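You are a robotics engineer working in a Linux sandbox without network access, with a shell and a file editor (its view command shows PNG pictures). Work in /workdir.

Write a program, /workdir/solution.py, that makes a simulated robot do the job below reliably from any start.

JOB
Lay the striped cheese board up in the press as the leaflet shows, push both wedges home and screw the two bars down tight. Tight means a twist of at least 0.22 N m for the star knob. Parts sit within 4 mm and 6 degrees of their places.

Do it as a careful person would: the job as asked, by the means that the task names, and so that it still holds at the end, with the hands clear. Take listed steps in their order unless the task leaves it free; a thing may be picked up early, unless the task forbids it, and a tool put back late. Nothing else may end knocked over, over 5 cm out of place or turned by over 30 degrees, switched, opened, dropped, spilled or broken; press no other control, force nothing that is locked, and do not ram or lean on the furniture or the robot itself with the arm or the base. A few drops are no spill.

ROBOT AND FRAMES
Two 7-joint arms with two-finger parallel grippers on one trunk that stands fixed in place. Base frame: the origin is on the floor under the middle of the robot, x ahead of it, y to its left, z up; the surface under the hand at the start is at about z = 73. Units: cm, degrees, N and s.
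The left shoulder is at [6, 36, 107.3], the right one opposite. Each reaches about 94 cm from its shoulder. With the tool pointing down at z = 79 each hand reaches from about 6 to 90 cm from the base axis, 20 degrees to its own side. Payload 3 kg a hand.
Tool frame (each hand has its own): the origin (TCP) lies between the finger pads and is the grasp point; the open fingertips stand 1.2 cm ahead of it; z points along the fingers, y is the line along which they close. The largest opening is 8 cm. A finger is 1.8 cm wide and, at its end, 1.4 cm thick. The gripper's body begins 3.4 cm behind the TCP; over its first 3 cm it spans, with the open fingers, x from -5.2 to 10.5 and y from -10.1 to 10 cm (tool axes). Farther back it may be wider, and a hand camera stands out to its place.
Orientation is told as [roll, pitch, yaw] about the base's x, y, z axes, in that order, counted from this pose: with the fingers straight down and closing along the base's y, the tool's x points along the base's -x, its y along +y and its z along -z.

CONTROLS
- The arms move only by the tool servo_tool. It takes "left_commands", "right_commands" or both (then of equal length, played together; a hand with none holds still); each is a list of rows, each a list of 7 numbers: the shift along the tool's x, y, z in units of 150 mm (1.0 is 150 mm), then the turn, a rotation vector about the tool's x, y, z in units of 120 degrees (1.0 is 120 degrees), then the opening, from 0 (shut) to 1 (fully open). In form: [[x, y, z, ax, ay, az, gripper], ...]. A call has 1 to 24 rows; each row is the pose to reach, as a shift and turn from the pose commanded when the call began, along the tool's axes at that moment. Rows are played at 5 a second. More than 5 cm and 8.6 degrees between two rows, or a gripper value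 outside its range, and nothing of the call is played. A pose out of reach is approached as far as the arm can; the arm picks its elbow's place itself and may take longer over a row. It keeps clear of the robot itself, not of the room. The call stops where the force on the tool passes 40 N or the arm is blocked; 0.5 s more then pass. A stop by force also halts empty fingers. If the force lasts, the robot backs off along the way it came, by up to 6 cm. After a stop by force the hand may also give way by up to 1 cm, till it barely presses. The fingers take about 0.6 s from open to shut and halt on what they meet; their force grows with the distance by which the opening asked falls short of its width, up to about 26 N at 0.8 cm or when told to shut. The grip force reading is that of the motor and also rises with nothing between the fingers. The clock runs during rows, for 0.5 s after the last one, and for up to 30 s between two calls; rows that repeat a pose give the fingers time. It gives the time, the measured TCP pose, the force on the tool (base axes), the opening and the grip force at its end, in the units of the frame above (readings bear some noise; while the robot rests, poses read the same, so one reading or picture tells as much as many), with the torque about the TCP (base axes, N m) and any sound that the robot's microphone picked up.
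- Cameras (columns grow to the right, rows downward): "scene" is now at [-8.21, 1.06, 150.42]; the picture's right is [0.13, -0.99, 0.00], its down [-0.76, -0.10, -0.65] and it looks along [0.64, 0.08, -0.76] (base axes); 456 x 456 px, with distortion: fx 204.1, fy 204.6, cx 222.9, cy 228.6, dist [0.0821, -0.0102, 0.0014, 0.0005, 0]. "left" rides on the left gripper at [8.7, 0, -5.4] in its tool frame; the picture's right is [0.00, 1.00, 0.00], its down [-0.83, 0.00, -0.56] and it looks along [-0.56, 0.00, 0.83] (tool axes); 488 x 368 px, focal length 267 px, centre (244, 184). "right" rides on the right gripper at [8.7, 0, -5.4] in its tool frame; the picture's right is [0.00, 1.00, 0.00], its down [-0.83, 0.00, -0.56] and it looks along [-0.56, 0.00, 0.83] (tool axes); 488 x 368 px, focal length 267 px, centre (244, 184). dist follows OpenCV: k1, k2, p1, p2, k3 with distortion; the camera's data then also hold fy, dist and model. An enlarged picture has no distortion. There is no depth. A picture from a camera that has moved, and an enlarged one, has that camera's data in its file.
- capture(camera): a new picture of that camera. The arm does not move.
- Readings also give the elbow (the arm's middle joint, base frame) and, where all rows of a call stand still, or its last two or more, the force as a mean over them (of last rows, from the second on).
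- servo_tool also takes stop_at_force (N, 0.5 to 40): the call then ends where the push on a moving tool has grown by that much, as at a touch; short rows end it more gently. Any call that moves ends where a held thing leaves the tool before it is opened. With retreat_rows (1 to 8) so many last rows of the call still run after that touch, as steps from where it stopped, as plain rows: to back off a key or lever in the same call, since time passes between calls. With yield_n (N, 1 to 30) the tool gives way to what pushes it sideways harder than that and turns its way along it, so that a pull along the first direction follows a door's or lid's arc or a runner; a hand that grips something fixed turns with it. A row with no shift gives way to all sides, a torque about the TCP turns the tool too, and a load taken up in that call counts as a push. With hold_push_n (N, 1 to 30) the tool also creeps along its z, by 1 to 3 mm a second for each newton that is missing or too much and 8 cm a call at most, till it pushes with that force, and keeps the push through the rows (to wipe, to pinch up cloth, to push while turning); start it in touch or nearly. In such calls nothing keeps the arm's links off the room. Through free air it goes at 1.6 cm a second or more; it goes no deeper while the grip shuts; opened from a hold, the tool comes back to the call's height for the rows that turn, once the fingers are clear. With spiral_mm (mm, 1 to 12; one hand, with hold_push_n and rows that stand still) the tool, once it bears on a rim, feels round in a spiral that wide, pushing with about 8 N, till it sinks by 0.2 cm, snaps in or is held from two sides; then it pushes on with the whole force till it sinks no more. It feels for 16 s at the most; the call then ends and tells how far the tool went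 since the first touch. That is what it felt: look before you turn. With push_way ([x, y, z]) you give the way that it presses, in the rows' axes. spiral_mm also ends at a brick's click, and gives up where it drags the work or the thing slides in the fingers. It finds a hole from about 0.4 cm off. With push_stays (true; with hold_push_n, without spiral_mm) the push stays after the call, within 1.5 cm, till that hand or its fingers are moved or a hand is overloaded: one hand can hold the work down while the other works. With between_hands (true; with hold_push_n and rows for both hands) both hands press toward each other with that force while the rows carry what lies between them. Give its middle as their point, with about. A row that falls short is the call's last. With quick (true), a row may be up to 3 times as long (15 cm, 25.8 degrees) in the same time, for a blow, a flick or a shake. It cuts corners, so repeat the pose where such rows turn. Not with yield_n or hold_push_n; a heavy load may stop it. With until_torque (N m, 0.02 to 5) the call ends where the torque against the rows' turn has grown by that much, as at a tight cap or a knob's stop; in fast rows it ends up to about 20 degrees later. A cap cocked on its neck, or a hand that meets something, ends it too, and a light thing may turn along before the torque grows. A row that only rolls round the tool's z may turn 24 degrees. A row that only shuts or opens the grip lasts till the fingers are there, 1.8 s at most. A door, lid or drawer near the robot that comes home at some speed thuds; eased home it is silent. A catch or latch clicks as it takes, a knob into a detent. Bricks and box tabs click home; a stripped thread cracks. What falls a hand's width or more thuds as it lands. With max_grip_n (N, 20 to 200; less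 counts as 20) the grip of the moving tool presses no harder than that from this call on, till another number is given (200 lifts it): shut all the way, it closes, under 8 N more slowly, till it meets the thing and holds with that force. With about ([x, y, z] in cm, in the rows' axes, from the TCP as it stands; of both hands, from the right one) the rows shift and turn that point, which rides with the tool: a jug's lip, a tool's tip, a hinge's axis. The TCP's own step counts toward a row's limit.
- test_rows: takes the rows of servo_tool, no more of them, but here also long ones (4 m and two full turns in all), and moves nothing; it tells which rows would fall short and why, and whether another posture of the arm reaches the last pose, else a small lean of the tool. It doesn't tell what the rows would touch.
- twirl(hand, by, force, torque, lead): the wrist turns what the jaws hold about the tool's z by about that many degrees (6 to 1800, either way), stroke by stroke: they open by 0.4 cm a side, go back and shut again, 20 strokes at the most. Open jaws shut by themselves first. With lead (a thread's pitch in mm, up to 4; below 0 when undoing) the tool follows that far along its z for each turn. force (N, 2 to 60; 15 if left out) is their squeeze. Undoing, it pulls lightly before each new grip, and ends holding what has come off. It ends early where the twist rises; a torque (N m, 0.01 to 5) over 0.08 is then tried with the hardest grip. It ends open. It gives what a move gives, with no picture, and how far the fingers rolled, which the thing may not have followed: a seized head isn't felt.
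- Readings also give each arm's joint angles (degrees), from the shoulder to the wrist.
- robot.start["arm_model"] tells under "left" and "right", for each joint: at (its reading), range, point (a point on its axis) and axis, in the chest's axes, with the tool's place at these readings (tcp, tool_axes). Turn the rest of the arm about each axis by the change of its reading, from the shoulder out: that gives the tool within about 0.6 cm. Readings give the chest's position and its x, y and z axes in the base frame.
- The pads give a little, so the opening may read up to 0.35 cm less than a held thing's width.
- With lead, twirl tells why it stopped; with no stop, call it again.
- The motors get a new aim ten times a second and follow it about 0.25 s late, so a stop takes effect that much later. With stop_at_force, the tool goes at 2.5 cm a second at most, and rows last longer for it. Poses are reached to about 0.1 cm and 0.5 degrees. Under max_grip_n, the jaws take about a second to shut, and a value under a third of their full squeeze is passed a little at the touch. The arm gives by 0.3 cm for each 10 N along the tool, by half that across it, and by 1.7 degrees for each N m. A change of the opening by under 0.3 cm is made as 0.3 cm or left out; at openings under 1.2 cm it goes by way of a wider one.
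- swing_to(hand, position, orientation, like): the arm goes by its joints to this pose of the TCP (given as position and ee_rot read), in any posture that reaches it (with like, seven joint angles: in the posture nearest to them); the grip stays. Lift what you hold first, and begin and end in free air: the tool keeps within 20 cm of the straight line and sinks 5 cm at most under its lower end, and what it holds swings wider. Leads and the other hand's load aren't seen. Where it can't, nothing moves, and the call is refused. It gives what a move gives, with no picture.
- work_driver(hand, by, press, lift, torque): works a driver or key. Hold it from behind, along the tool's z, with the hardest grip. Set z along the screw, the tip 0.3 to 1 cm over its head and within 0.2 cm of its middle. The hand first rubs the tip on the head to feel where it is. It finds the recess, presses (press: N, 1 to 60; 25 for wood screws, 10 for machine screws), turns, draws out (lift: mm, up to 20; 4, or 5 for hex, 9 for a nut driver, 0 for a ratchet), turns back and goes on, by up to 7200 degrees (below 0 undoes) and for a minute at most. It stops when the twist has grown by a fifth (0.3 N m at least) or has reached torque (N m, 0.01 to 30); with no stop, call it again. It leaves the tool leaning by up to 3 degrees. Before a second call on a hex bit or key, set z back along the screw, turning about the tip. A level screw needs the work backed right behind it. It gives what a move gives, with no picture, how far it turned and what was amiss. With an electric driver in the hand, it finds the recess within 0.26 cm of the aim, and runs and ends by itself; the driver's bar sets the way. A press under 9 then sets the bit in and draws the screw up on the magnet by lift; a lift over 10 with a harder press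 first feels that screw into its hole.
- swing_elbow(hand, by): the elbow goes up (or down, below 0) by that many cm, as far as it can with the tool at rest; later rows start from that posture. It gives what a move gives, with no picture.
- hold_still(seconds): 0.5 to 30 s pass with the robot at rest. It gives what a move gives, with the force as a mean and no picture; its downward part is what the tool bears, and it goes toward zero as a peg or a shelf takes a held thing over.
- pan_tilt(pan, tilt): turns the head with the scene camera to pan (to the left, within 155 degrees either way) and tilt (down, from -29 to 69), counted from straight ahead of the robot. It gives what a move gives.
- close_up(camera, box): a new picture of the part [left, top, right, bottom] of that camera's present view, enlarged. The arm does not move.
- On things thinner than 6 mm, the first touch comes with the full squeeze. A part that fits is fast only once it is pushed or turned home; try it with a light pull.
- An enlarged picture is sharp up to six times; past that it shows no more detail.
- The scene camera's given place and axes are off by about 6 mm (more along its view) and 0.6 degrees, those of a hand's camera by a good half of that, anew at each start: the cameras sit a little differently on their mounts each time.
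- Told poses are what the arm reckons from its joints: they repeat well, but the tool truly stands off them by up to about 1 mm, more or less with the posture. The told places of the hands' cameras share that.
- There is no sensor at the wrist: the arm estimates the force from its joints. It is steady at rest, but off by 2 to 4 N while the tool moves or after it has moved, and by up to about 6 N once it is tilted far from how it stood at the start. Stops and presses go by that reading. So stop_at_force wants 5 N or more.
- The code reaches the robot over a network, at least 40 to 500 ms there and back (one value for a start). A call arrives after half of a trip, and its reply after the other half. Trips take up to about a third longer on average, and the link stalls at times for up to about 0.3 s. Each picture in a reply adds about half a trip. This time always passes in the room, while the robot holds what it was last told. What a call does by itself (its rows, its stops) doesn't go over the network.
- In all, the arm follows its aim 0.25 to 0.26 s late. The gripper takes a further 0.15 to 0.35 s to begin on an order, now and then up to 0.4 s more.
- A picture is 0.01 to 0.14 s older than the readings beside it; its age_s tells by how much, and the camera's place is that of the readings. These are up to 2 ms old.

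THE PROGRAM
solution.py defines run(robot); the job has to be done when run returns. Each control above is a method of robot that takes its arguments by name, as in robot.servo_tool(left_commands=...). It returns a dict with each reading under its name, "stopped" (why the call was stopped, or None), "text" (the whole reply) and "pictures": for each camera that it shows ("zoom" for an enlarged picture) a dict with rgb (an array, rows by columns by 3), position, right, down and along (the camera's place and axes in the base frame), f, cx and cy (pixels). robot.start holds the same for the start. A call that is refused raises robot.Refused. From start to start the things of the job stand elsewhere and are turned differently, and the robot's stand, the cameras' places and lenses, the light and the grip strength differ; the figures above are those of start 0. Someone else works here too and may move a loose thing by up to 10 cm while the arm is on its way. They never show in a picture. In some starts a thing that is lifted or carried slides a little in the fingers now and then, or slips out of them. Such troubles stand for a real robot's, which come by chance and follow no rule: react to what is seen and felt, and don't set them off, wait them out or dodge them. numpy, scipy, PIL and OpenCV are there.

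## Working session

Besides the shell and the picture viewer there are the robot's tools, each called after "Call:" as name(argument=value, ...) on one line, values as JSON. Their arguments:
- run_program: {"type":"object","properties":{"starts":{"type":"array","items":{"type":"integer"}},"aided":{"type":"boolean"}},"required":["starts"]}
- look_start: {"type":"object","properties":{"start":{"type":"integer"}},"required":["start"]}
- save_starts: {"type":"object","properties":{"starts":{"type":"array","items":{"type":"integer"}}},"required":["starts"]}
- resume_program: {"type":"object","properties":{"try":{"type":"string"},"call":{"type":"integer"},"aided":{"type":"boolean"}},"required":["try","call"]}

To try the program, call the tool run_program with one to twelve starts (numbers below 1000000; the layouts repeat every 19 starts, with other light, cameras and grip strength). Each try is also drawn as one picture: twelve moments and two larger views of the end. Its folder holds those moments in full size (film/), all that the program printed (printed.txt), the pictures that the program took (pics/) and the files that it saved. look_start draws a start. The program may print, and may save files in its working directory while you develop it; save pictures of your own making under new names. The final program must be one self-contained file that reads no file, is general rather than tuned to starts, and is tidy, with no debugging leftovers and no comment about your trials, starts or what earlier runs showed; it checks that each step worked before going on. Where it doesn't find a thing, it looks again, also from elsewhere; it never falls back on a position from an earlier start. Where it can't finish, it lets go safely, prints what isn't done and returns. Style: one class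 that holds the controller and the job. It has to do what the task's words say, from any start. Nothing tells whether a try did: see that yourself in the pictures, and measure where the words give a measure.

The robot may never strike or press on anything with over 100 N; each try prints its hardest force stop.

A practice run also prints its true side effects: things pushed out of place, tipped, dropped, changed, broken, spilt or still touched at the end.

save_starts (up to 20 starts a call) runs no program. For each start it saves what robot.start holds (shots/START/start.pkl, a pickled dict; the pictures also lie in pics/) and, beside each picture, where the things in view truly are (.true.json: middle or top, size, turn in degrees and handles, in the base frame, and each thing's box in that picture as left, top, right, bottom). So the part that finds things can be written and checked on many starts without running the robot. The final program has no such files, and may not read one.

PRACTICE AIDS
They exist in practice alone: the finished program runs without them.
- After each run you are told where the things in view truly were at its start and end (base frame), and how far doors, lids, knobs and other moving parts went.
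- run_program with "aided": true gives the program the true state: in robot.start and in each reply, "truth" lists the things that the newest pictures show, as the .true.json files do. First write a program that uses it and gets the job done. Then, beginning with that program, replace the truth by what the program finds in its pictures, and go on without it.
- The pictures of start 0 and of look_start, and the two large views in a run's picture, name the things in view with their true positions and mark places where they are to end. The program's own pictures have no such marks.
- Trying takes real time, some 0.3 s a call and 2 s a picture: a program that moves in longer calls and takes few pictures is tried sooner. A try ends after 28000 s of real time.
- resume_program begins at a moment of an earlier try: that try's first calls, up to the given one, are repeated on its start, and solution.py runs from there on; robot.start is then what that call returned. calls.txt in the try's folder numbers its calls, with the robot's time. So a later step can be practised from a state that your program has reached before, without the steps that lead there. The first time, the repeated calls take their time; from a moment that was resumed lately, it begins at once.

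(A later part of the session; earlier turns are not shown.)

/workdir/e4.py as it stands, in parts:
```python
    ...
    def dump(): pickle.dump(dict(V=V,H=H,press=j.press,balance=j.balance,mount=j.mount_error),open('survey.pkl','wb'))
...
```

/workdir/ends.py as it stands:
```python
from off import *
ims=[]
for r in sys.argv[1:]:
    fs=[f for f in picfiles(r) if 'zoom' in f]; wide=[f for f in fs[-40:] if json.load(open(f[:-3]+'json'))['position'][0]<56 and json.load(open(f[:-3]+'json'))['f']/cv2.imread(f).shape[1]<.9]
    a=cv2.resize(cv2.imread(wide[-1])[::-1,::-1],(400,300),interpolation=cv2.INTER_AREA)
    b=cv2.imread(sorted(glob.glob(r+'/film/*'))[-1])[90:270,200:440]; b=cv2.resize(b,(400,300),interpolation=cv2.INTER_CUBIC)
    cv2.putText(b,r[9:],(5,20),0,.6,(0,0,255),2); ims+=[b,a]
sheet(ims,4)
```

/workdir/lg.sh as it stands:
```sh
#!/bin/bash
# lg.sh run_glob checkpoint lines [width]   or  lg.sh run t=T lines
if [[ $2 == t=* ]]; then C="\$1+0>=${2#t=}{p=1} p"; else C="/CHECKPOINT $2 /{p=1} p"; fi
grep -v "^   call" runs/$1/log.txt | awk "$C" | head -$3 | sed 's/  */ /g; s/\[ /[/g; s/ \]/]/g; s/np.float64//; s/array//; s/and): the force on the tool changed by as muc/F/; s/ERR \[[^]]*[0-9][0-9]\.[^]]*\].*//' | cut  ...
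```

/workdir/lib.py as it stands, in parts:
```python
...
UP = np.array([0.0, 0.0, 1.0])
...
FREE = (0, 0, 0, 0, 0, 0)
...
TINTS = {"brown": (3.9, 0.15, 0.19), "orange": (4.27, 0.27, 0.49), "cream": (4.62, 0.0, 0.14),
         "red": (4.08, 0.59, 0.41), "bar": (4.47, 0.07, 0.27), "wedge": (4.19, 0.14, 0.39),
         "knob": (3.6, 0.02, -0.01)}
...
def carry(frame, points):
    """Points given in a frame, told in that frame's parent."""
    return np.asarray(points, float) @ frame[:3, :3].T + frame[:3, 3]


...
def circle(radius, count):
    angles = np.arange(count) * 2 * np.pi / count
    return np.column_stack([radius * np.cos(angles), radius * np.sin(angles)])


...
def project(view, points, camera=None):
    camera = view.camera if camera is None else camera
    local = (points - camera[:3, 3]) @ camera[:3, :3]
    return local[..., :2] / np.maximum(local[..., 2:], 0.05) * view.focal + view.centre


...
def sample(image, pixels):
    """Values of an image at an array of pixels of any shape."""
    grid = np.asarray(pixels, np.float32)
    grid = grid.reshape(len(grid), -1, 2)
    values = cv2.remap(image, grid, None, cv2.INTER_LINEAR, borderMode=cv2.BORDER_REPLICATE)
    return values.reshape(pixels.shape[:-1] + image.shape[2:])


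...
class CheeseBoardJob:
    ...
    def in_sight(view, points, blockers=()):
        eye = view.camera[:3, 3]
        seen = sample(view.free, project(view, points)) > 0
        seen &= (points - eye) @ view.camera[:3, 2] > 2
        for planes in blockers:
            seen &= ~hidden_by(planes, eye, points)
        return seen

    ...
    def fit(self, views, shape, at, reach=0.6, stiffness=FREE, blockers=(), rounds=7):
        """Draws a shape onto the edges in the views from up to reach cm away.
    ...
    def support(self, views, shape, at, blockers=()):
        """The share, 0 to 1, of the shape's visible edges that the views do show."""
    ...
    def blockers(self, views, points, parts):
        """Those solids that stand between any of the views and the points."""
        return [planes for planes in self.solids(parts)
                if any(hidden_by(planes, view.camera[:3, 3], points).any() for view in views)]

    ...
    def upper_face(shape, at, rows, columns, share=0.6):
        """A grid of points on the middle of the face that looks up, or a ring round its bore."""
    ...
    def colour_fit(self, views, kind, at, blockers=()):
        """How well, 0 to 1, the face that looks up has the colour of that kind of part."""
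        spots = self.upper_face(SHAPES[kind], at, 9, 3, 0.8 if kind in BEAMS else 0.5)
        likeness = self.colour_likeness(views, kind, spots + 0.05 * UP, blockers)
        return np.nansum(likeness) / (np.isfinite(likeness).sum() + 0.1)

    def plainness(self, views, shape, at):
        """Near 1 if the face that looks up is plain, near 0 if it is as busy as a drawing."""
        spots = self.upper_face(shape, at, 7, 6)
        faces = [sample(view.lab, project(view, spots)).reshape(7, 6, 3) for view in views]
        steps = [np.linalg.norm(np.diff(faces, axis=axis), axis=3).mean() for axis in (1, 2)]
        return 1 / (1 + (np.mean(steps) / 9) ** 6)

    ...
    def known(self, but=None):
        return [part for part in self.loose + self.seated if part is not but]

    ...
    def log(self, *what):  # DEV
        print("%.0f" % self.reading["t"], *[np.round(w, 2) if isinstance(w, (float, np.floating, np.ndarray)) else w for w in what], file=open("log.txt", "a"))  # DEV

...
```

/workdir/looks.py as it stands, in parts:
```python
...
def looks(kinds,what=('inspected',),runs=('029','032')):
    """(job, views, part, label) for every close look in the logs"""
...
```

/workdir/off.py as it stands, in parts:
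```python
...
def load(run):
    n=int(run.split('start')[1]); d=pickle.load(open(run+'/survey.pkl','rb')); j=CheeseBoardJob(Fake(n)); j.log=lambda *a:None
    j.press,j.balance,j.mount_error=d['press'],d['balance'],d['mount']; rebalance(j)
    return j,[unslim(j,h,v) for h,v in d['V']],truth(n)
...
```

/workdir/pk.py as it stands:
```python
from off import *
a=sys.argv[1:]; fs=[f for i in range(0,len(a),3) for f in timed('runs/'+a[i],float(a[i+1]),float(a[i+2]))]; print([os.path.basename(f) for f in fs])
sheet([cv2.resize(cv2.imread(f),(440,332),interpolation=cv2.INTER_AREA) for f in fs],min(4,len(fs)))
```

View /workdir/m.png

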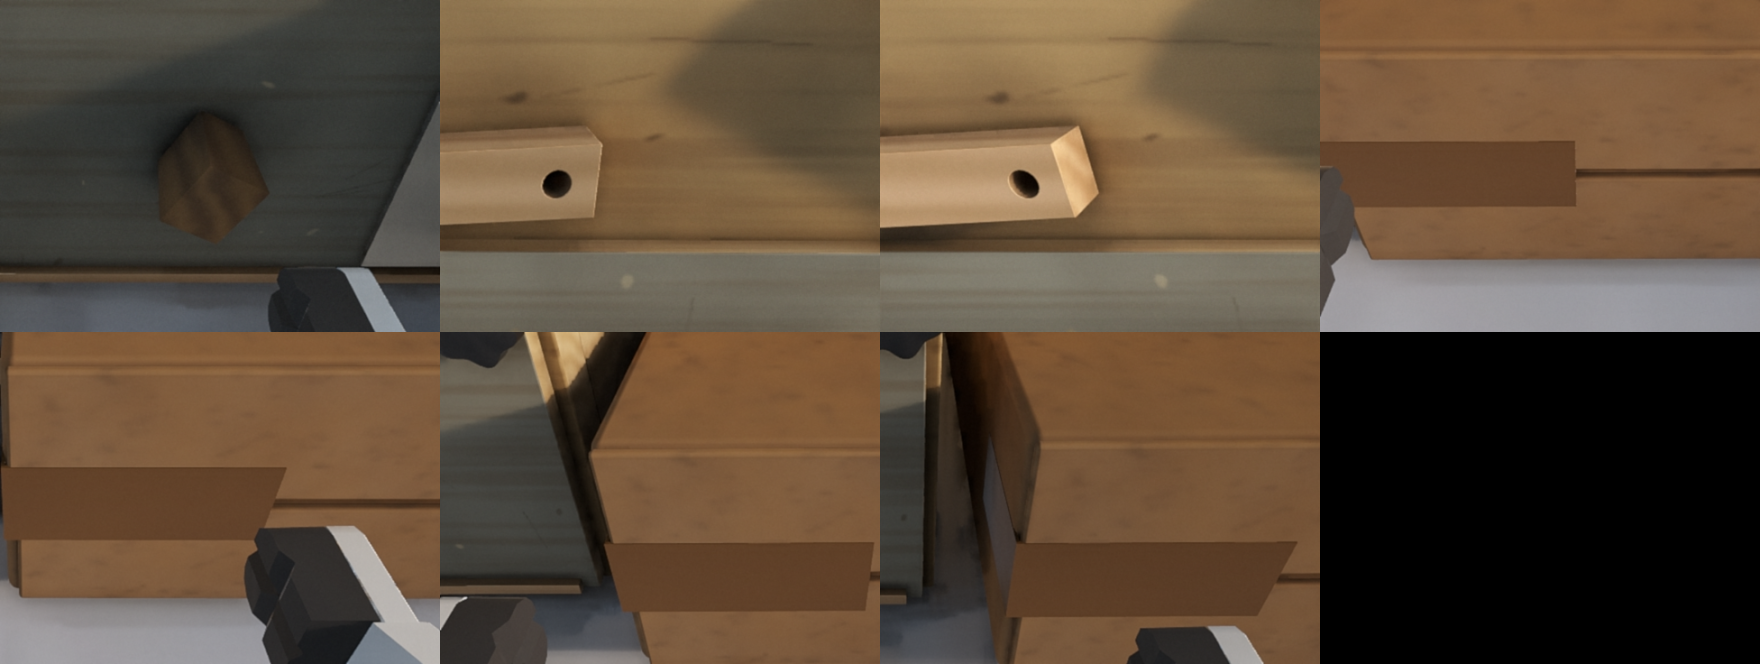

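```bash
cd /workdir && sed -n 1,166p src/40_see.py; sed -n 195,276p src/50_survey.py; cat looks.py
```

```text
    # ---------------------------------------------------------------- seeing

    def picture(self, hand, around=None):
        """A view from a hand's camera, enlarged about the given points if there are any."""
        if around is None:
            return self.view_of(self.robot.capture(camera=hand)["pictures"][hand], hand)
        whole = self.whole_picture[hand]
        size = np.array(whole["rgb"].shape[1::-1])
        lens = Record(focal=whole["f"], centre=np.array([whole["cx"], whole["cy"]]))
        pixels = np.clip(project(lens, around, self.tool(hand) @ CAMERA_MOUNT), 0, size)
        half = size / 2 * np.clip((np.ptp(pixels, axis=0) / size).max(), 0.45, 1)
        middle = np.clip((pixels.min(0) + pixels.max(0)) / 2, half, size - half)
        box = np.r_[middle - half, middle + half].round().astype(int).tolist()
        return self.view_of(self.robot.close_up(camera=hand, box=box)["pictures"]["zoom"], hand)

    def view_of(self, picture, hand=None):
        """A picture in Lab colours with its camera and a mask of what the fingers leave free."""
        told = pose(picture["position"],
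                    np.transpose([picture["right"], picture["down"], picture["along"]]))
        error = self.mount_error.get(hand, pose())
        rgb = np.asarray(picture["rgb"], np.float32) / 255
        balanced = np.clip(rgb * np.float32(self.balance.get(hand, 1)), 0, 1)
        view = Record(picture=picture, told=told, camera=told @ error, focal=picture["f"],
                      centre=np.array([picture["cx"], picture["cy"]]) - 0.5,
                      lab=cv2.GaussianBlur(cv2.cvtColor(balanced, cv2.COLOR_RGB2Lab), (0, 0), 0.7),
                      free=np.zeros(rgb.shape[:2], np.uint8), grain=None)
        view.free[3:-3, 3:-3] = 1
        for side in (-1, 1) if hand else ():
            pad = self.width(hand) / 2
            finger = np.vstack([corners((-1.1, pad - 0.1, -1), (1.05, pad + 1.5, 1.3)),
                                corners((-1.3, pad, -4), (1.3, pad + 2.9, -3))]) * (1, side, 1)
            mask_out(view, project(view, finger, CAMERA_MOUNT @ error))
        return view

    @staticmethod
    def in_sight(view, points, blockers=()):
        eye = view.camera[:3, 3]
        seen = sample(view.free, project(view, points)) > 0
        seen &= (points - eye) @ view.camera[:3, 2] > 2
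        for planes in blockers:
            seen &= ~hidden_by(planes, eye, points)
        return seen

    def visible_edges(self, view, shape, at, blockers=()):
        """The shape's outline and sharp edges that the view should show."""
        eye = carry(inverse(at), view.camera[:3, 3])
        points, _, one, other = shape.edges.transpose(1, 0, 2)
        facing = [np.sum(normals * (eye - points), 1) > 0 for normals in (one, other)]
        shown = (facing[0] != facing[1]) | (facing[0] & (np.sum(one * other, 1) < 0.6))
        for planes in shape.solids:
            shown &= ~hidden_by(planes, eye, points)
        return shape.edges[shown & self.in_sight(view, carry(at, points), blockers)]

    @staticmethod
    def match_edges(view, edges, at, reach, stride=1):
        """Looks up to reach pixels across each edge sample for a step in colour, a stride wide."""
        start, middle, end = (project(view, carry(at, edges[:, 0] + k * edges[:, 1]))
                              for k in (-1, 0, 1))
        across = unit(end - start)[:, ::-1] * (1, -1)
        offsets = np.arange(-round(2 * reach) - 2 - stride, round(2 * reach) + 3 + stride) / 2
        grid = (middle[:, None, None] + across[:, None, None] * offsets[:, None, None]
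                + (end - start)[:, None, None] * np.linspace(-0.35, 0.35, 4)[:, None])
        profile = sample(view.lab, grid).sum(2) / 4
        steps = np.linalg.norm(profile[:, 2 * stride:] - profile[:, :-2 * stride], axis=2)
        before, peak, after = steps[:, :-2], steps[:, 1:-1], steps[:, 2:]
        offsets = offsets[stride + 1:-stride - 1]
        strength = (peak >= after) * (peak > before) * peak ** 2 / (peak ** 2 + 4.0 * stride)
        best = np.arange(len(edges)), np.argmax(strength * np.exp(-1.2 * (offsets / reach) ** 2), 1)
        bend = np.minimum(before[best] - 2 * peak[best] + after[best], -1e-6)
        offset = offsets[best[1]] + np.clip(0.25 * (before[best] - after[best]) / bend, -0.3, 0.3)
        return Record(across=across, offset=offset, strength=strength[best])

    @staticmethod
    def edge_slopes(view, points, across, frame):
        """Pixels by which points move across their edges per cm and degree of a frame's motion."""
        local = carry(inverse(view.camera), points)
        slope = np.column_stack([across, -np.sum(across * local[:, :2], 1) / local[:, 2]])
        slope = (slope * view.focal / local[:, 2:]) @ view.camera[:3, :3].T @ frame[:3, :3]
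        return np.hstack([slope, np.radians(np.cross(carry(inverse(frame), points), slope))])

    def fit(self, views, shape, at, reach=0.6, stiffness=FREE, blockers=(), rounds=7):
        """Draws a shape onto the edges in the views from up to reach cm away.

        The stiffness holds it back, along and about the base axes, at the pose it came with.
        """
        travel, stiffness, sights = np.zeros(6), np.array(stiffness, float), []
        for count in range(rounds):
            if count % 3 == 0:
                sights = [(view, self.visible_edges(view, shape, at, blockers)) for view in views]
            normal, pull = np.diag(stiffness + DAMPING), -stiffness * travel
            for view, edges in sights:
                if len(edges) < 4:
                    continue
                scale = pixels_per_cm(view, at)
                least = max(2, 0.11 * scale)
                pixels = least * max(reach * scale / least, 1) ** max(1 - count / (rounds - 1.5), 0)
                found = self.match_edges(view, edges, at, pixels)
                weight = found.strength / (1 + (2.5 * found.offset / pixels) ** 2)
                slopes = self.edge_slopes(view, carry(at, edges[:, 0]), found.across,
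                                          pose(at[:3, 3]))
                normal += slopes.T @ (slopes * weight[:, None])
                pull += slopes.T @ (weight * found.offset)
            step = np.linalg.solve(normal, pull)
            travel += step
            at = pose(at[:3, 3] + step[:3], turn(step[3:]) @ at[:3, :3])
        return at

    def support(self, views, shape, at, blockers=()):
        """The share, 0 to 1, of the shape's visible edges that the views do show."""
        shares = [np.zeros(4)]
        for view in views:
            edges = self.visible_edges(view, shape, at, blockers)
            if len(edges):
                slack = max(1.3, 0.11 * pixels_per_cm(view, at))
                found = self.match_edges(view, edges, at, 2 * slack, int(1.45 * slack))
                shares.append(found.strength * np.exp(-(found.offset / slack) ** 2))
        return np.concatenate(shares).mean()

    @staticmethod
    def grain(view, blur):
        """Edges that stand out in a view, as the cosine and sine of twice their angle."""
        if view.grain is None:
            right, down = (cv2.Sobel(view.lab, -1, *way, scale=0.125) for way in ((1, 0), (0, 1)))
            doubled = np.dstack([np.sum(right ** 2 - down ** 2, 2), np.sum(2 * right * down, 2)])
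            strongest = cv2.dilate(np.linalg.norm(doubled, axis=2), np.ones((5, 5)))
            view.grain = np.int8(127 * doubled * (view.free / (strongest + 2.0 ** 2))[..., None])
        grain = view.grain * np.float32(np.hypot(blur, 0.8) / 0.8 / 127)
        wide = 2 * round(5 * blur) + 1
        return cv2.GaussianBlur(grain, (0, 0), blur) - cv2.blur(grain, (wide, wide))

    def hunt(self, views, shape, guesses, span, step, keep, blockers=(), frame=None, kind=None):
        """Shifts each guessed pose over a grid; gives the few poses that meet most edges.

        Given a kind of part, its colour between the edges counts too.
        """
        shifts = np.array(list(itertools.product(
            *(np.arange(-round(s / step), round(s / step) + 1) * step for s in span))))
        if frame is not None:
            shifts = shifts @ frame[:3, :3].T
        grains = [self.grain(view, max(0.7 * step * pixels_per_cm(view, guesses[0]), 0.8))
                  for view in views]
        found = []
        for guess in guesses:
            total, count = np.zeros(len(shifts)), 20
            for view, grain in zip(views, grains):
                edges = self.visible_edges(view, shape, guess, blockers)[::2]
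                if len(edges) == 0:
                    continue
                points = carry(guess, edges[:, 0])
                u, v = unit(project(view, carry(guess, edges[:, 0] + edges[:, 1]))
                            - project(view, points)).T
                local = (np.float32(carry(inverse(view.camera), points))[:, None]
                         + np.float32(shifts @ view.camera[:3, :3]))
                pixels = local[..., :2] * (view.focal / local[..., 2:]) + np.float32(view.centre)
                total += np.einsum("esk,ke->s", sample(grain, pixels),
                                   np.float32([v * v - u * u, -2 * u * v]))
                count += len(edges)
            if kind:
                peaks = np.argsort(-total)[:40]
                core = carry(guess, 0.6 * shape.points[::len(shape.points) // 10])
                tints = self.colour_likeness(views, kind, np.vstack(core[:, None] + shifts[peaks]))
                tints = np.nan_to_num(tints, nan=0.5).reshape(len(core), -1).mean(0)
                total *= np.bincount(peaks, 0.3 + 0.7 * tints, len(total))
            found.append((total.max() / count, pose(shifts[total.argmax()]) @ guess))
        return [at for _, at in sorted(found, key=lambda pair: -pair[0])[:keep]]
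                continue
            tried = np.vstack([tried, ends[None]])
            part = self.beam_along(ends, views, kinds, sure)
            if part and part.score > LEAST_SCORE:
                found.append(part)
        return self.without_doubles(found, known)

    @staticmethod
    def ways_to_lie(kind):
        """Orientations to try for a wedge or knob: on its foot, on another side, and leaning."""
        if kind == "wedge":
            leaning = [(roll, pitch) for roll in (0, 30, 60) for pitch in range(0, 180, 30)
                       if roll or pitch % 90]
            toppled = [(90, 0), (-90, 0), (0, -90), (0, 98), (180, 0)]
            return [[turn(UP * yaw) @ turn((roll, 0, 0)) @ turn((0, pitch, 0))
                     for roll, pitch in tilts for yaw in range(0, 360, 15)]
                    for tilts in ([(0, 0)], toppled, leaning)]
        tiers = (([0], range(0, 60, 10), [0]), ([180], range(0, 60, 10), [0]),
                 ([51, 90], range(0, 360, 8), [0]), ([28, 150], range(0, 360, 20), [0, 15, 30, 45]))
        return [[turn(UP * yaw) @ turn((roll, 0, 0)) @ turn(UP * lobe)
                 for roll, yaw, lobe in itertools.product(*tier)] for tier in tiers]

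    def patches(self, views, kind, points):
        """Middles of the patches among some points that have the colour of a kind of part."""
        points = thinned(points[np.argsort(-points[:, 2])], (1, 1, 1000))
        weights, middles = np.nan_to_num(self.colour_likeness(views, kind, points)) ** 2, []
        heaps = cKDTree(points).query_ball_point(points, 2.2)
        for heap in sorted(heaps, key=lambda heap: -weights[heap].sum()):
            if weights[heap].sum() < 1:
                break
            middle = np.average(points[heap], 0, weights[heap])
            if all(np.linalg.norm(middle - other) > 2.8 for other in middles):
                middles.append(middle)
        return middles[:40]

    def small_near(self, views, kind, middle, known, tiers=None):
        """The wedge or knob that fits best about a place, its likelier ways to lie tried first."""
        shape, best = SHAPES[kind], None
        middle = np.r_[middle[:2], max(middle[2], self.ground_at(middle[None])[0][0] + 1.2)]
        blockers = self.blockers(views, middle + shape.points, known)
        for ways in self.ways_to_lie(kind)[:tiers]:
            guesses = [pose(middle, axes) for axes in ways]
            for span, step, keep in (((2, 2, 0.8), 0.4, 30), ((0.9, 0.9, 0.45), 0.15, 5)):
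                guesses = self.hunt(views, shape, guesses, span, step, keep, blockers, kind=kind)
            finds = [self.judged(views, kind, at, blockers) for at in guesses]
            part = self.turned_right(views, self.polished(views, finds, blockers, 2), blockers)
            if not best or part.score > best.score + 0.04:
                best = part
            if best.score > CLEAR_SCORE:
                break
        return best

    def find_small(self, views, kind, surfaces, known):
        """Wedges or knobs where the relief stands out, has their colour and is within reach."""
        def about(middle, tiers=None):
            near = self.best_views(views, middle + SHAPES[kind].points, 7)[::2]
            return self.small_near(near, kind, middle, known, tiers)

        reach = np.min([np.linalg.norm((surfaces - shoulder)[:, :2], axis=1)
                        for shoulder in self.shoulder.values()], 0)
        ground = np.minimum(self.ground_at(surfaces)[0], BENCH + 1)
        points = surfaces[(surfaces[:, 2] > ground + 0.7) & (surfaces[:, 2] < self.press[2, 3] + 9)
                          & (reach < 94) & self.unexplained(surfaces, known, 0.8)]
        middles = [top - UP * 0.6 * SHAPES[kind].half[2]
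                   for top in (self.patches(views, kind, points) if len(points) else ())]
        standing = [about(middle, 1) for middle in middles]
        found = self.without_doubles([part for part in standing if part.score > 0.64], known)
        order = [k for k in np.argsort([-part.score for part in standing])
                 if self.unexplained(middles[k][None], found, 1.5)[0]]
        for k in order[:10]:
            if sum(part.score > 0.64 for part in found) < self.missing()[kind]:
                found = self.without_doubles(found + [about(middles[k])], known)
        return [part for part in found if part.score > LEAST_SCORE]

    def without_doubles(self, found, known):
        """The finds, best first, less those that claim the space of the press or a better one."""
        kept = []
        for part in sorted(found, key=lambda part: -part.score):
            core = list(itertools.product(np.linspace(-0.6, 0.6, 9), *[(-0.6, 0.6)] * 2))
            if self.unexplained(carry(part.at, core * part.shape.half), known + kept, 0).all():
                kept.append(part)
        return kept
from off import *
import re
def looks(kinds,what=('inspected',),runs=('029','032')):
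    """(job, views, part, label) for every close look in the logs"""
    for run in sorted(r for p in runs for r in glob.glob('runs/%s*'%p)):
        ts=[float(l.split()[1]) for l in open(run+'/calls.txt') if l.split()[-1] in('capture','close_up')]; fs=picfiles(run); k=0; j=state(run,0)
        for l in open(run+'/log.txt'):
            w=l.split()
            if len(w)<3: continue
            if w[1]=='CHECKPOINT': k=int(w[2]); j=state(run,k)
            v=[np.array(x.split(),float) for x in re.findall(r'\[([^\],]*)\]',l)] if w[1] in('inspected','confirm','press','STEP') else None
            if w[1]=='press': hand=w[2]; P=pose(v[0],turn(UP*float(l.split(']')[1].split()[0])))
            if w[1] in what and w[2] in kinds:
                t=float(w[0]); F=[f for tt,f in zip(ts,fs) if tt<t+1.6 and 'zoom' in f][-2:]; score=float(l.split('ERR')[0].split()[-1])
                if w[1]=='inspected':
                    x,z=unit(v[1]),unit(v[2]); y=unit(np.cross(z,x)); at=pose(v[0],np.column_stack([x,y,np.cross(x,y)])); h=j.nearest_hand(at)
                    j.loose=[p for p in state(run,k).loose if not(p.kind==w[2] and np.linalg.norm((p.at-at)[:3,3])<11)]
                else:
                    h=hand; j.place_press(P); at=j.press@j.plan()[k].seat; j.loose=[]
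                j.reading=dict(j.reading); j.reading[h+'_gripper_width']=8.
                p=part(w[2],at); p.score=score
                yield j,[j.view_of(pic(f),h) for f in F],p,'%s %s %s %s'%(run[5:],w[0],w[1],w[2])
```

```bash
cd /workdir && cat > t92.py <<'E'
from looks import *
for j,V,p,lab in looks(('wedge',),runs=('035_start124',)):
    t=float(lab.split()[1])
    if t>1300: break
    bl=j.blockers(V,carry(p.at,p.shape.skin),j.known(p))
    at=j.fit(V,p.shape,p.at,.3,FREE,bl)
    sp=j.upper_face(p.shape,at,9,3,.5); L=np.mean([sample(v.lab,project(v,sp)).mean(0) for v in V],0)
    print(lab,p.at[:3,3],'score',p.score,'sup %.2f plain %.2f col %.2f'%(j.support(V,p.shape,at,bl),j.plainness(V,p.shape,at),j.colour_fit(V,'wedge',at,bl)),np.r_[np.log(L[0]+16),L[1:]/(L[0]+16)])
E
python3 t92.py; cp runs/035_start124/pics/000_scene.png m.png 2>/dev/null || ls runs/035_start124/pics | head -3; python3 ends.py runs/035_start124 2>&1 | tail -1
```

```text
035_start124 170 inspected wedge [ 86.19 -42.17  76.42] score 0.55 sup 0.74 plain 1.00 col 0.57 [3.88 0.09 0.29]
035_start124 193 inspected wedge [89.55 47.24 78.8 ] score 0.34 sup 0.35 plain 1.00 col 0.95 [4.06 0.13 0.33]
035_start124 203 inspected wedge [100.08  46.59  78.06] score 0.33 sup 0.35 plain 1.00 col 0.92 [4.03 0.13 0.33]
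035_start124 213 inspected wedge [97.43 54.54 77.41] score 0.35 sup 0.38 plain 1.00 col 0.80 [3.86 0.17 0.38]
035_start124 223 inspected wedge [97.16 55.2  78.07] score 0.51 sup 0.44 plain 1.00 col 0.95 [3.94 0.17 0.37]
035_start124 803 inspected wedge [ 86.24 -42.16  76.37] score 0.54 sup 0.76 plain 1.00 col 0.53 [3.85 0.09 0.3 ]
035_start124 869 inspected wedge [96.5  55.12 79.02] score 0.48 sup 0.43 plain 1.00 col 0.98 [4.05 0.14 0.35]
035_start124 950 inspected wedge [90.26 47.9  79.09] score 0.31 sup 0.35 plain 1.00 col 0.92 [4.02 0.13 0.33]
035_start124 961 inspected wedge [99.6  47.58 78.62] score 0.35 sup 0.37 plain 1.00 col 0.94 [4.06 0.13 0.33]
035_start124 1043 inspected wedge [90.31 47.35 78.88] score 0.32 sup 0.34 plain 1.00 col 0.96 [4.06 0.13 0.34]
035_start124 1054 inspected wedge [90.36 47.39 78.87] score 0.28 sup 0.29 plain 1.00 col 0.95 [4.04 0.13 0.34]
035_start124 1066 inspected wedge [46.3   4.12 76.15] score 0.37 sup 0.41 plain 1.00 col 0.85 [4.06 0.07 0.34]
035_start124 1151 inspected wedge [ 91.9  -35.82  76.45] score 0.31 sup 0.62 plain 1.00 col 0.16 [3.64 0.08 0.24]
035_start124 1164 inspected wedge [45.97  0.4  74.98] score 0.47 sup 0.39 plain 1.00 col 0.91 [4.11 0.08 0.35]
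035_start124 1182 inspected wedge [45.84 -1.58 75.48] score 0.46 sup 0.33 plain 1.00 col 0.83 [4.11 0.08 0.33]
035_start124 1199 inspected wedge [45.64  0.18 75.65] score 0.46 sup 0.33 plain 0.99 col 0.83 [4.22 0.07 0.34]
035_start124 1231 inspected wedge [45.88  0.08 75.55] score 0.41 sup 0.40 plain 1.00 col 0.86 [4.09 0.07 0.34]
035_start124 1262 inspected wedge [46.03 -0.72 75.23] score 0.43 sup 0.12 plain 1.00 col 0.84 [4.02 0.08 0.33]
035_start124 1296 inspected wedge [45.87 -0.46 75.37] score 0.4 sup 0.45 plain 0.99 col 0.85 [4.12 0.08 0.34]
IndexError: list index out of range
```

View /workdir/m.png

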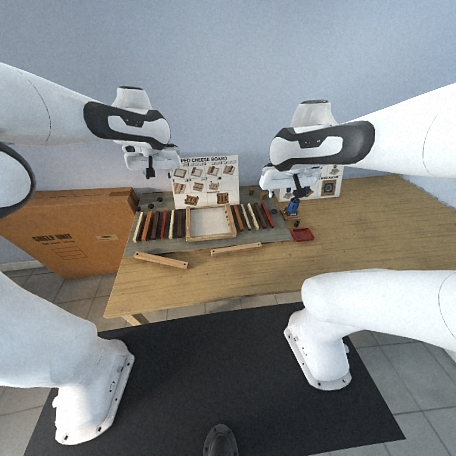

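```bash
cd /workdir && cp -r src src_035 && cat > t93.py <<'E'
from looks import *
R=[]
for j,V,p,lab in looks(tuple(TINTS),what=('inspected','confirm'),runs=sys.argv[2:]):
    bl=j.blockers(V,carry(p.at,p.shape.skin),j.known(p))
    at=j.fit(V,p.shape,p.at,.2,FREE,bl)
    sp=j.upper_face(p.shape,at,9,3,.8 if p.shape.ends else .5)
    T=[]
    for v in V:
        s=j.in_sight(v,sp+.05*UP,bl); L=sample(v.lab,project(v,sp+.05*UP))[s]
        T.append(np.hstack([np.log(L[:,:1]+16),L[:,1:]/(L[:,:1]+16)]))
    R.append((lab,p.kind,at,p.score,j.support(V,p.shape,at,bl),T))
pickle.dump(R,open(sys.argv[1],'wb'))
E
(python3 t93.py ta.pkl 029 032 &  python3 t93.py tb.pkl 033 035; wait) 2>&1 | tail; cat > t94.py <<'E'
from off import *
R=pickle.load(open('ta.pkl','rb'))+pickle.load(open('tb.pkl','rb'))
C=dict(brown=(30,60,100),orange=(0,140,255),cream=(160,200,200),red=(0,0,220),bar=(200,120,200),wedge=(0,150,0),knob=(0,0,0))
im=np.full((700,1500,3),255,np.uint8)
for lab,k,at,sc,sup,T in R:
    if sup<.58: continue
    for t in T:
        if len(t)<8: continue
        l,a,b=np.median(t,0)
        for x0,y in ((0,a),(750,b)):
            cv2.circle(im,(int(x0+(l-2.9)*380),int(560-y*700)),2,C[k],-1)
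for x0 in (0,750):
    for l in (3,3.5,4,4.5): cv2.putText(im,str(l),(int(x0+(l-2.9)*380),690),0,.5,0)
    for y in (0,.2,.4,.6): cv2.putText(im,'-'+str(y),(x0,int(565-y*700)),0,.5,0)
cv2.imwrite('m.png',im); print(len(R))
E
python3 t94.py
```

```text
1858
```

View /workdir/m.png

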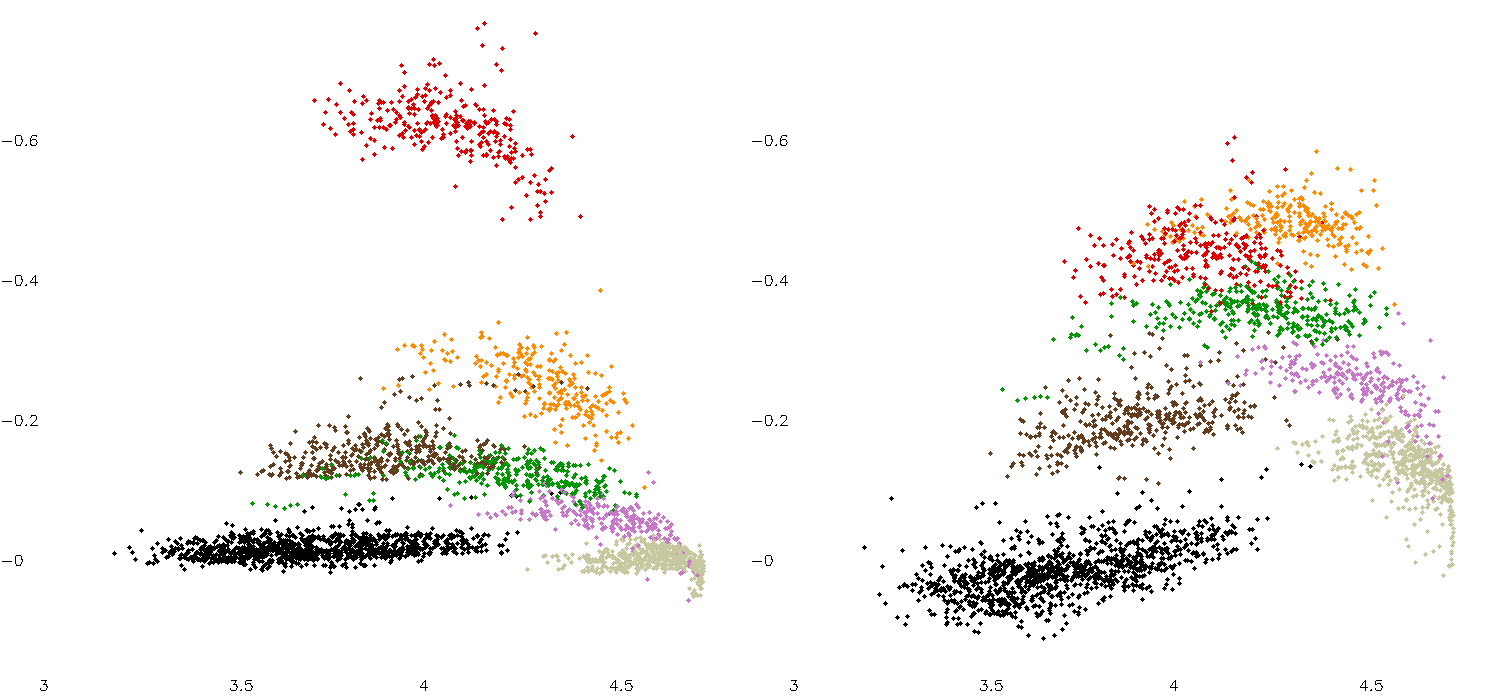

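```bash
cd /workdir && sed -n '/def finish/,$p' src/70_job.py; ./lg.sh 035_start144 t=1500 400 150 | grep -v "joints\|straighten\| load \| press \| aim \|twirl\|STEP\|stroke\| down \|pull" | head -90
```

```text
    def finish(self, hand, part, step):
        """Takes a landed part the rest of its way, then looks whether it sits in its seat."""
        self.lost = step.part = part
        part.at = self.press @ step.landing
        self.loose.append(part)
        try:
            if step.kind == "knob" and self.held:
                self.run_down(hand)
            elif step.kind == "knob":
                self.tighten(step)
            elif step.kind == "wedge":
                self.press_wedge(hand, step)
            elif step.kind != "bar":
                self.push_strip(hand, step)
            part.at = self.press @ step.seat
            hand = min(SIDE, key=lambda hand: np.linalg.norm((self.tool(hand) - part.at)[:3, 3]))
            views = self.look_at_press(hand, [part])
        finally:
            self.loose.pop()
        part.at = self.press @ step.seat
        found = self.refound(views, part)
        self.log("confirm", step.kind, (found.at - part.at)[:3, 3], turn_of(inverse(part.at) @ found.at), found.score, self.truth_error(part))  # DEV
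        if found.score < 0.3:
            return
        self.lost = None
        offset = (found.at - part.at)[:3, 3] * (UP if step.kind in ("bar", "knob") else 1)
        if self.on_track(found, step) and np.linalg.norm(offset) < 0.35:
            self.seated.append(part)
            step.done = True
        else:
            self.loose.append(found)
            self.stray = found

    # ---------------------------------------------------------------- the job

    @staticmethod
    def plan():
        """The leaflet's steps: where in the press each part is set down, and where it ends."""
        def step(kind, seat, beside, clear, lean, nudges, depth=None):
            return Record(kind=kind, seat=seat, landing=pose(beside) @ seat, clear=clear, lean=lean,
                          nudges=[(0, 0, 0)] * 2 + nudges, depth=depth or SHAPES[kind].depth,
                          tries=0, searched=False, part=None, done=False)

        along = [(x, 0, 0) for x in (0.12, -0.12, 0.24, -0.24)]
        around = [(x, y, 0) for radius in (0.12, 0.22, 0.32)
                  for x, y in circle(radius, 4)[[0, 2, 1, 3]]]
        edges = FENCE - np.cumsum([2 * SHAPES[kind].half[1] for kind in PATTERN])
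        seats = [pose(SHAPES[kind].half * (0, 1, 1) + (0, edge, 0))
                 for kind, edge in zip(PATTERN, edges)]
        steps = [step(kind, seat, (0, -1.9, 0), 2.4, 14, along)
                 for kind, seat in zip(PATTERN[:-1], seats)]
        steps += [step(PATTERN[-1], seats[-1], (0, -0.25, 0.75), 1.9, 4, along, 0.75)]
        steps += [step("wedge", pose((x, -9.8, 2.3), turn(UP * -90)), UP * 1.5, 1.2, 26, along)
                  for x in (3.3, -3.3)]
        steps += [step("bar", pose((x, 0, 3.4), turn(UP * 90)), UP * 0, 3.5, 14,
                       [(0, 0, 0.4), (0, 0, -0.4)] + around) for x, _ in STUDS[::2]]
        steps += [step("knob", pose((*STUDS[k], 5.75)), UP * 0.62, 0.7, 5, around)
                  for k in range(4)]
        return steps

    def advance(self, step):
        """Does the next thing that brings a step nearer to its end."""
        self.log("joints", *[np.round(self.reading[h + "_joint angles"][:3]) for h in SIDE])  # DEV
        if self.held:
            if self.placing(self.held.hand, self.held, step) is None:
                self.change_grip(step)
            else:
                self.set_down(step)
        elif self.lost or not self.lying(step.kind):
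            self.search_again(step.kind, self.lost.at if self.lost else self.press)
            if not self.lying(step.kind):
                if step.searched:
                    raise RuntimeError(f"no {step.kind} is to be found")
                step.searched, self.decoys = True, []
            on_press = [part for part in self.lying(step.kind) if self.over_press(part.at)]
            self.lost, self.stray = None, on_press[0] if on_press else None
        else:
            self.take_up(step)

    def carry_out(self, step):
        self.log("STEP", step.kind, step.seat[:3, 3])  # DEV
        for _ in range(45):
            pause = self.troubled or not self.held
            with self.patience():
                for hand in SIDE if pause else ():
                    self.straighten(hand)
                self.advance(step)
            if self.held and self.width(self.held.hand) < 0.8:
                self.lost, self.lost.at = self.held.part, self.tool(self.held.hand)
                self.held = None
            if step.done:
                self.checkpoint()  # DEV
                return
            if self.reading["t"] > TIME_CAP: break  # DEV
        raise RuntimeError(f"a {step.kind} will not go to its place")

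    def clear_hands(self):
        """Lowers what is held till it rests, lets go and parks both hands."""
        if self.held:
            hand = self.held.hand
            with contextlib.suppress(self.robot.Refused):
                self.touch(hand, raised(self.tool(hand), BENCH - self.tool(hand)[2, 3]), 6, 0.5)
                self.let_go(hand)
        for hand in SIDE if self.clutter is not None else ():
            with contextlib.suppress(InterruptedError, self.robot.Refused):
                self.park(hand)

    def get_ready(self):
        if self.restore(): return  # DEV
        for _ in range(3):
            with self.patience():
                return self.get_to_know_bench()
        raise RuntimeError("the cameras do not make out the press")

    def run(self):
        steps = self.plan()
        self.steps = steps  # DEV
        try:
            self.get_ready()
            self.checkpoint()  # DEV
            for step in steps:
                if step.done or not WANTED(self, step): continue  # DEV
                if len(self.seated) >= STOP_AFTER: raise RuntimeError("enough")  # DEV
                self.carry_out(step)
            self.go_round_knobs(steps[-4:])
        except Exception as trouble:
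            import traceback; self.log(traceback.format_exc())  # DEV
            left = [step.kind + " strip" * (step.kind in PATTERN)
                    for step in steps if not step.done]
            print(f"Stopped: {trouble}. Not done: {', '.join(left + ['tightening'])}.")
        self.clear_hands()
1505 inspected knob [94.14 32.96 75.32] [1. 0.07 0.] [-0. 0. 1.] 0.72 
1505 drag knob [-0.87 0.5 0.] 2.71 8.0 ((-108.00000000000001), ([-5.12, -14.1 , 0.]))
1527 dragged [-4.52 2.44 0.27] 0.29 [5.1 -7. 7.6] None
1529 searching knob left
1547 found knob [94.17 32.93 75.25] 5 0 0.8
1561 inspected knob [94.11 32.95 75.36] [1. 0.07 0.] [-0. 0. 1.] 0.72 
1561 drag knob [-0.71 0.71 0.] 2.6 8.0 ((-108.0), ([-5.12, -14.1 , 0.]))
1583 dragged [-3.69 3.43 0.26] 0.26 [2.2 -6.5 7.1] None
1585 searching knob left
1602 found knob [94.17 32.95 75.23] 4 0 0.8
1622 inspected knob [94.15 32.96 75.29] [1. 0.07 0.] [-0. -0. 1.] 0.72 
1622 drag knob [-0.71 0.71 0.] 2.85 8.0 ((-108.00000000000001), ([-5.12, -14.1 , 0.]))
1644 dragged [-3.69 3.47 0.32] 0.34 [2.6 -6.9 6.5] None
1645 searching knob left
1663 found knob [94.09 32.94 75.31] 5 0 0.8
1684 inspected knob [94.1 32.95 75.36] [1. 0.07 -0.] [0. -0. 1.] 0.71 
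1684 drag knob [-0.71 0.71 0.] 2.59 8.0 ((-108.00000000000001), ([-5.12, -14.1 , 0.]))
1706 dragged [-3.76 3.58 0.23] 0.26 [4.6 -5.7 6.9] None
1707 searching knob left
1724 found knob [94.17 32.93 75.24] 5 0 0.79
1744 inspected knob [94.08 32.97 75.36] [1. 0.07 -0.] [0. -0. 1.] 0.73 
1744 drag knob [-0.71 0.71 0.] 2.56 8.0 ((-108.00000000000001), ([-5.12, -14.1 , 0.]))
1766 dragged [-3.77 3.49 0.24] 0.26 [2.6 -7.2 7.3] None
1768 searching knob left
1785 found knob [94.22 32.93 75.19] 4 0 0.81
1805 inspected knob [94.12 32.98 75.36] [1. 0.07 0.] [-0. 0. 1.] 0.72 
1805 drag knob [-0.71 0.71 0.] 2.59 8.0 ((-108.00000000000003), ([-5.12, -14.1 , 0.]))
1827 dragged [-3.76 3.48 0.24] 0.24 [3.5 -6.3 5.4] None
1828 searching knob left
1846 found knob [94.17 32.97 75.25] 4 0 0.79
1867 inspected knob [94.12 32.96 75.32] [1. 0.07 -0.] [0. 0. 1.] 0.72 
1867 drag knob [-0.87 0.5 0.] 2.69 8.0 ((-108.00000000000001), ([-5.12, -14.1 , 0.]))
1889 dragged [-4.45 2.35 0.27] 0.28 [7.4 -5.7 7.8] None
1890 searching knob left
1908 found knob [94.18 32.96 75.2] 5 0 0.8
1928 inspected knob [94.12 32.96 75.32] [1. 0.08 -0.] [0. -0. 1.] 0.72 
1928 drag knob [-0.87 0.5 0.] 2.69 8.0 ((-108.0), ([-5.12, -14.1 , 0.]))
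1950 dragged [-4.48 2.5 0.28] 0.32 [5. -6.9 7.8] None
1951 searching knob left
1968 found knob [94.12 32.95 75.3] 4 0 0.8
1989 inspected knob [94.17 32.96 75.28] [1. 0.07 0.] [-0. 0. 1.] 0.72 
1989 drag knob [-0.71 0.71 0.] 2.9 8.0 ((-108.00000000000001), ([-5.12, -14.1 , 0.]))
2010 dragged [-3.7 3.51 0.29] 0.35 [3.4 -6.1 7.1] None
2012 searching knob left
2029 found knob [94.07 32.95 75.33] 4 0 0.8
2050 inspected knob [94.12 32.97 75.35] [1. 0.07 0.] [-0. 0. 1.] 0.72 
2050 drag knob [-0.71 0.71 0.] 2.64 8.0 ((-108.00000000000001), ([-5.12, -14.1 , 0.]))
2072 dragged [-3.77 3.38 0.24] 0.26 [3.9 -6.5 5.8] None
2074 searching knob left
2091 found knob [94.19 32.95 75.18] 5 0 0.8
2111 inspected knob [94.13 32.99 75.32] [1. 0.07 0.] [-0. 0. 1.] 0.72 
2111 drag knob [-0.87 0.5 0.] 2.71 8.0 ((-108.00000000000001), ([-5.12, -14.1 , 0.]))
2134 dragged [-4.43 2.38 0.29] 0.3 [8.5 -6.2 9.1] None
2135 searching knob left
2153 found knob [94.08 32.97 75.35] 5 0 0.81
2174 inspected knob [94.13 32.97 75.31] [1. 0.07 0.] [-0. 0. 1.] 0.73 
2174 drag knob [-0.71 0.71 0.] 2.76 8.0 ((-108.00000000000001), ([-5.12, -14.1 , 0.]))
2197 dragged [-3.73 3.47 0.32] 0.31 [5.7 -6.9 6.8] None
2198 searching knob left
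2216 found knob [94.21 32.97 75.16] 5 0 0.8
2236 inspected knob [94.11 32.97 75.35] [1. 0.07 0.] [-0. -0. 1.] 0.72 
2236 drag knob [-0.71 0.71 0.] 2.61 8.0 ((-108.00000000000001), ([-5.12, -14.1 , 0.]))
2258 dragged [-3.61 3.48 0.25] 0.29 [5. -7.4 7.4] None
2259 searching knob left
2277 found knob [94.08 32.98 75.34] 5 0 0.79
2298 inspected knob [94.15 32.95 75.32] [1. 0.07 0.] [-0. 0. 1.] 0.73 
2298 drag knob [-0.87 0.5 0.] 2.97 8.0 ((-108.00000000000001), ([4.14, -14.42, 0.]))
2320 dragged [-4.55 2.49 -0.12] 0.15 [6. -4.2 8.2] None
2321 searching knob left
2348 inspected knob [93.16 33.69 75.57] [-0.39 -0.92 0.] [-0.72 0.3 0.63] 0.58 
2357 inspected knob [93.17 33.66 75.59] [-0.39 -0.92 0.] [-0.72 0.3 0.63] 0.58 
2357 drag knob [-0.87 0.5 0.] 1.03 0 ((-120.00000000000001), ([-15.07, -42.4 , 0.]))
2381 dragged [-4.63 2.6 -0.5] -0.97 [3.8 -1.6 3.3] None
2394 searching knob left
2417 inspected knob [89.48 35.76 75.43] [0.66 0.75 0.] [0. -0. -1.] 0.73 
2427 inspected knob [89.51 35.76 75.39] [0.66 0.75 0.] [0. -0. -1.] 0.72 
2435 last look left [-0.06 0.06 -0.] 0.69 cost 44.33 rot [0.2, -23.8, -41.4] grip [-0.19 -0. 0.43]
2441 closed 3.48 3.56 [-0.02 -0. -0.03]
2443 put aside [64. 32. 76.44] [-0. 0.97 -0.26] ((-90.0), ([50.81, 0. , -0.]))
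2462 inspected knob [63.45 30.25 75.32] [0.94 -0.01 0.33] [-0.32 0.22 0.92] 0.38 
2470 inspected knob [63.47 30.24 75.32] [0.94 -0.02 0.33] [-0.32 0.23 0.92] 0.3 
2470 searching knob left
2507 inspected knob [63.34 30.41 75.49] [0.96 -0.03 0.27] [-0.26 0.1 0.96] 0.3 
2516 inspected knob [101.42 31.52 74.53] [-0.06 -0.99 0.13] [0.49 0.08 0.87] 0.24 
2516 decoy knob [101.42 31.52 74.53]
2516 searching knob left
2595 inspected knob [63.45 30.07 75.6] [-0.68 -0.67 0.29] [-0.41 0.68 0.61] 0.44 
2607 inspected knob [63.46 30.07 75.57] [-0.68 -0.67 0.29] [-0.41 0.68 0.61] 0.44 
2616 last look left [0.03 -0.01 0.] 0.65 cost 17.4 rot [0.0, -14.5, -58.8] grip [0.19 0. 0.62]
2622 closed 3.49 3.56 [0.08 -0.02 -0.04]
```

```bash
cd /workdir && ./lg.sh 035_start144 t=2622 400 140 | grep -v "joints\|straighten\| press \| aim \|twirl\|stroke\|pull" | head -64; python3 pk.py 035_start144 1553 1561 035_start144 2464 2470 035_start144 2500 2507 035_start144 2600 2607
```

```text
2622 closed 3.49 3.56 [0.08 -0.02 -0.04]
2624 load 3.49 [0.49] [-0.01 0. -0.03] [-0. -0.17 0.01] 
2624 put aside [62. 32. 75.42] [-0. -0. 1.] ((-90.00000000000001), ([38.17, -0. , 0.]))
2627 load 3.49 [0.48] [0.2 0.01 -0.16] [-0. -0.3 0.02] 
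2641 inspected knob [61.88 32.13 75.39] [-0.93 -0.37 0.01] [0. 0.01 1.] 0.68 
2646 last look left [0.02 0.02 0.] 0.66 cost 0.03 rot [0.1, 0.1, -37.9] grip [0. -0. 0.7]
2652 closed 3.49 3.56 [-0.01 -0.04 -0.05]
2654 load 3.51 [0.56] [0.01 -0.01 0.15] [0. -0.2 -0.01] 
2656 load 3.49 [0.64] [-0.01 -0. -0.] [0. -0.04 -0.01] 
2661 down 0.08 [0.02 0.] [2. -0.4 0.5] nd): the force on the tool changed by as much
2665 started [0.09 -0.05 -0.04] [4.1 0.5 3.6] None
2666 eased [5.1 -2.1 0.8]
2786 confirm knob [-0.02 -0.08 0.02] [0. -0. 21.02] 0.76 
2786 CHECKPOINT 18 call 1362
2786 STEP knob [-8.22 -12.27 5.75]
2799 inspected knob [72.18 -39.52 75.16] [0.85 0.47 0.23] [0.02 -0.47 0.88] 0.61 
2815 last look right [0.07 -0.07 -0.] 0.64 cost 35.12 rot [26.6, 16.3, 100.5] grip [-0.04 0. 1.71]
2821 TROUBLE the fingers find no room round the knob
2830 inspected knob [72.21 -39.53 75.05] [0.85 0.47 0.23] [0.01 -0.47 0.88] 0.68 
2847 last look right [0.08 -0.03 0.] 0.32 cost 36.42 rot [-1.1, -27.7, -90.6] grip [0.63 -0. 1.56]
2857 closed 4.5 3.56 [0.01 0. 0.]
2864 TROUBLE the knob is stuck
2878 inspected knob [71.35 -39.67 75.18] [0.96 -0.25 0.13] [-0.24 -0.48 0.85] 0.62 
2878 drag knob [-0.71 0.71 0.] 1.64 8.0 ((-96.00000000000003), ([-5.3 , -14.03, 0.]))
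2911 dragged [-3.8 3.85 -1.36] -0.23 [-0.6 -1.5 3.8] None
2912 searching knob right
2941 inspected knob [71.62 -39.57 75.04] [1. 0.03 0.] [0.02 -0.47 0.88] 0.57 
2950 inspected knob [71.6 -39.55 75.14] [1. 0.04 0.] [0.02 -0.47 0.88] 0.6 
2966 last look right [0.04 0.14 -0.] 0.31 cost 36.38 rot [-1.9, -30.1, -72.5] grip [0.04 0. 1.6]
2966 TROUBLE the knob is not where it was
2974 inspected knob [71.64 -39.55 75.06] [1. 0.03 0.] [0.01 -0.47 0.88] 0.55 
2990 last look right [0.06 0. -0.] 0.57 cost 41.07 rot [5.1, -31.2, -97.5] grip [0.54 -0. 0.95]
3000 closed 4.5 3.56 [-0.06 -0.03 0.]
3008 TROUBLE the knob is stuck
3022 inspected knob [71.28 -39.53 75.15] [1. 0.05 0.] [0.02 -0.47 0.88] 0.59 
3038 last look right [0.08 0.1 -0.] 0.36 cost 43.04 rot [-7.5, -28.0, -88.3] grip [0.53 -0. 1.63]
3043 closed 3.36 3.56 [0. -0.01 0.03]
3046 TROUBLE the knob slipped out
3046 searching knob right
3076 inspected knob [71.24 -39.56 75.08] [0.69 0.64 0.33] [0.01 -0.47 0.88] 0.58 
3086 inspected knob [71.27 -39.58 75.06] [0.69 0.65 0.33] [0.01 -0.47 0.88] 0.6 
3102 last look right [0.06 0.07 -0.] 0.41 cost 32.36 rot [5.5, -29.4, -82.5] grip [0.37 -0. 1.34]
3108 TROUBLE the fingers find no room round the knob
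3121 inspected knob [71.26 -39.57 75.07] [0.69 0.65 0.33] [0.01 -0.47 0.88] 0.61 
3138 last look right [0.06 0.05 -0.] 0.36 cost 42.05 rot [-10.0, -26.6, -91.2] grip [0.31 -0. 2.03]
3144 closed 0.0 3.56 [-0.05 -0. -0.]
3148 TROUBLE the fingers missed the knob
3156 inspected knob [71.85 -39.55 75.11] [0.54 0.75 0.38] [0. -0.45 0.89] 0.65 
3156 drag knob [-0.87 0.5 0.] 1.97 8.0 ((-72.00000000000001), ([-12.99, -34.65, 0.]))
3189 dragged [-4.61 2.68 -1.45] -0.35 [-1.5 -0.8 1.5] None
3190 searching knob right
3219 inspected knob [71.39 -39.69 75.2] [0.92 -0.37 0.09] [-0.27 -0.46 0.85] 0.61 
3228 inspected knob [71.39 -39.7 75.16] [0.93 -0.36 0.09] [-0.26 -0.46 0.85] 0.6 
3242 last look right [-0. 0.03 0.] 0.56 cost 31.15 rot [-11.1, 5.6, 31.0] grip [0.11 0. 1.46]
3248 closed 3.46 3.56 [-0.06 0.05 -0.01]
3250 load 3.46 [0.62] [0.05 -0. 0.15] [0. -4.64 -0.01] 
3250 put aside [62. -26. 75.36] [0. -0. 1.] ((90.0), ([-40.68, -0.01, 0.]))
3256 load 3.46 [0.71] [-0.01 0.01 -0.02] [0. 0.01 -0.01] 
3271 inspected knob [61.44 -25.73 75.37] [0.79 0.61 -0.] [0. -0. 1.] 0.63 
3275 last look right [-0.03 -0.03 -0.] 0.68 cost 0.04 rot [-0.1, 0.0, 37.5] grip [0. 0. 0.7]
3281 closed 3.49 3.56 [0.01 0.07 0.02]
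3283 load 3.49 [0.69] [-0.02 0.04 -0.03] [0. -0.47 -0.] 
3286 load 3.49 [0.69] [0.03 0.01 0.01] [-0. -0.05 0.] 
3290 down 0.1 [0.03 0.03] [0.3 -1.8 2.4] F
['919_zoom.png', '1310_zoom.png', '1328_zoom.png', '1330_zoom.png', '1385_zoom.png']
```

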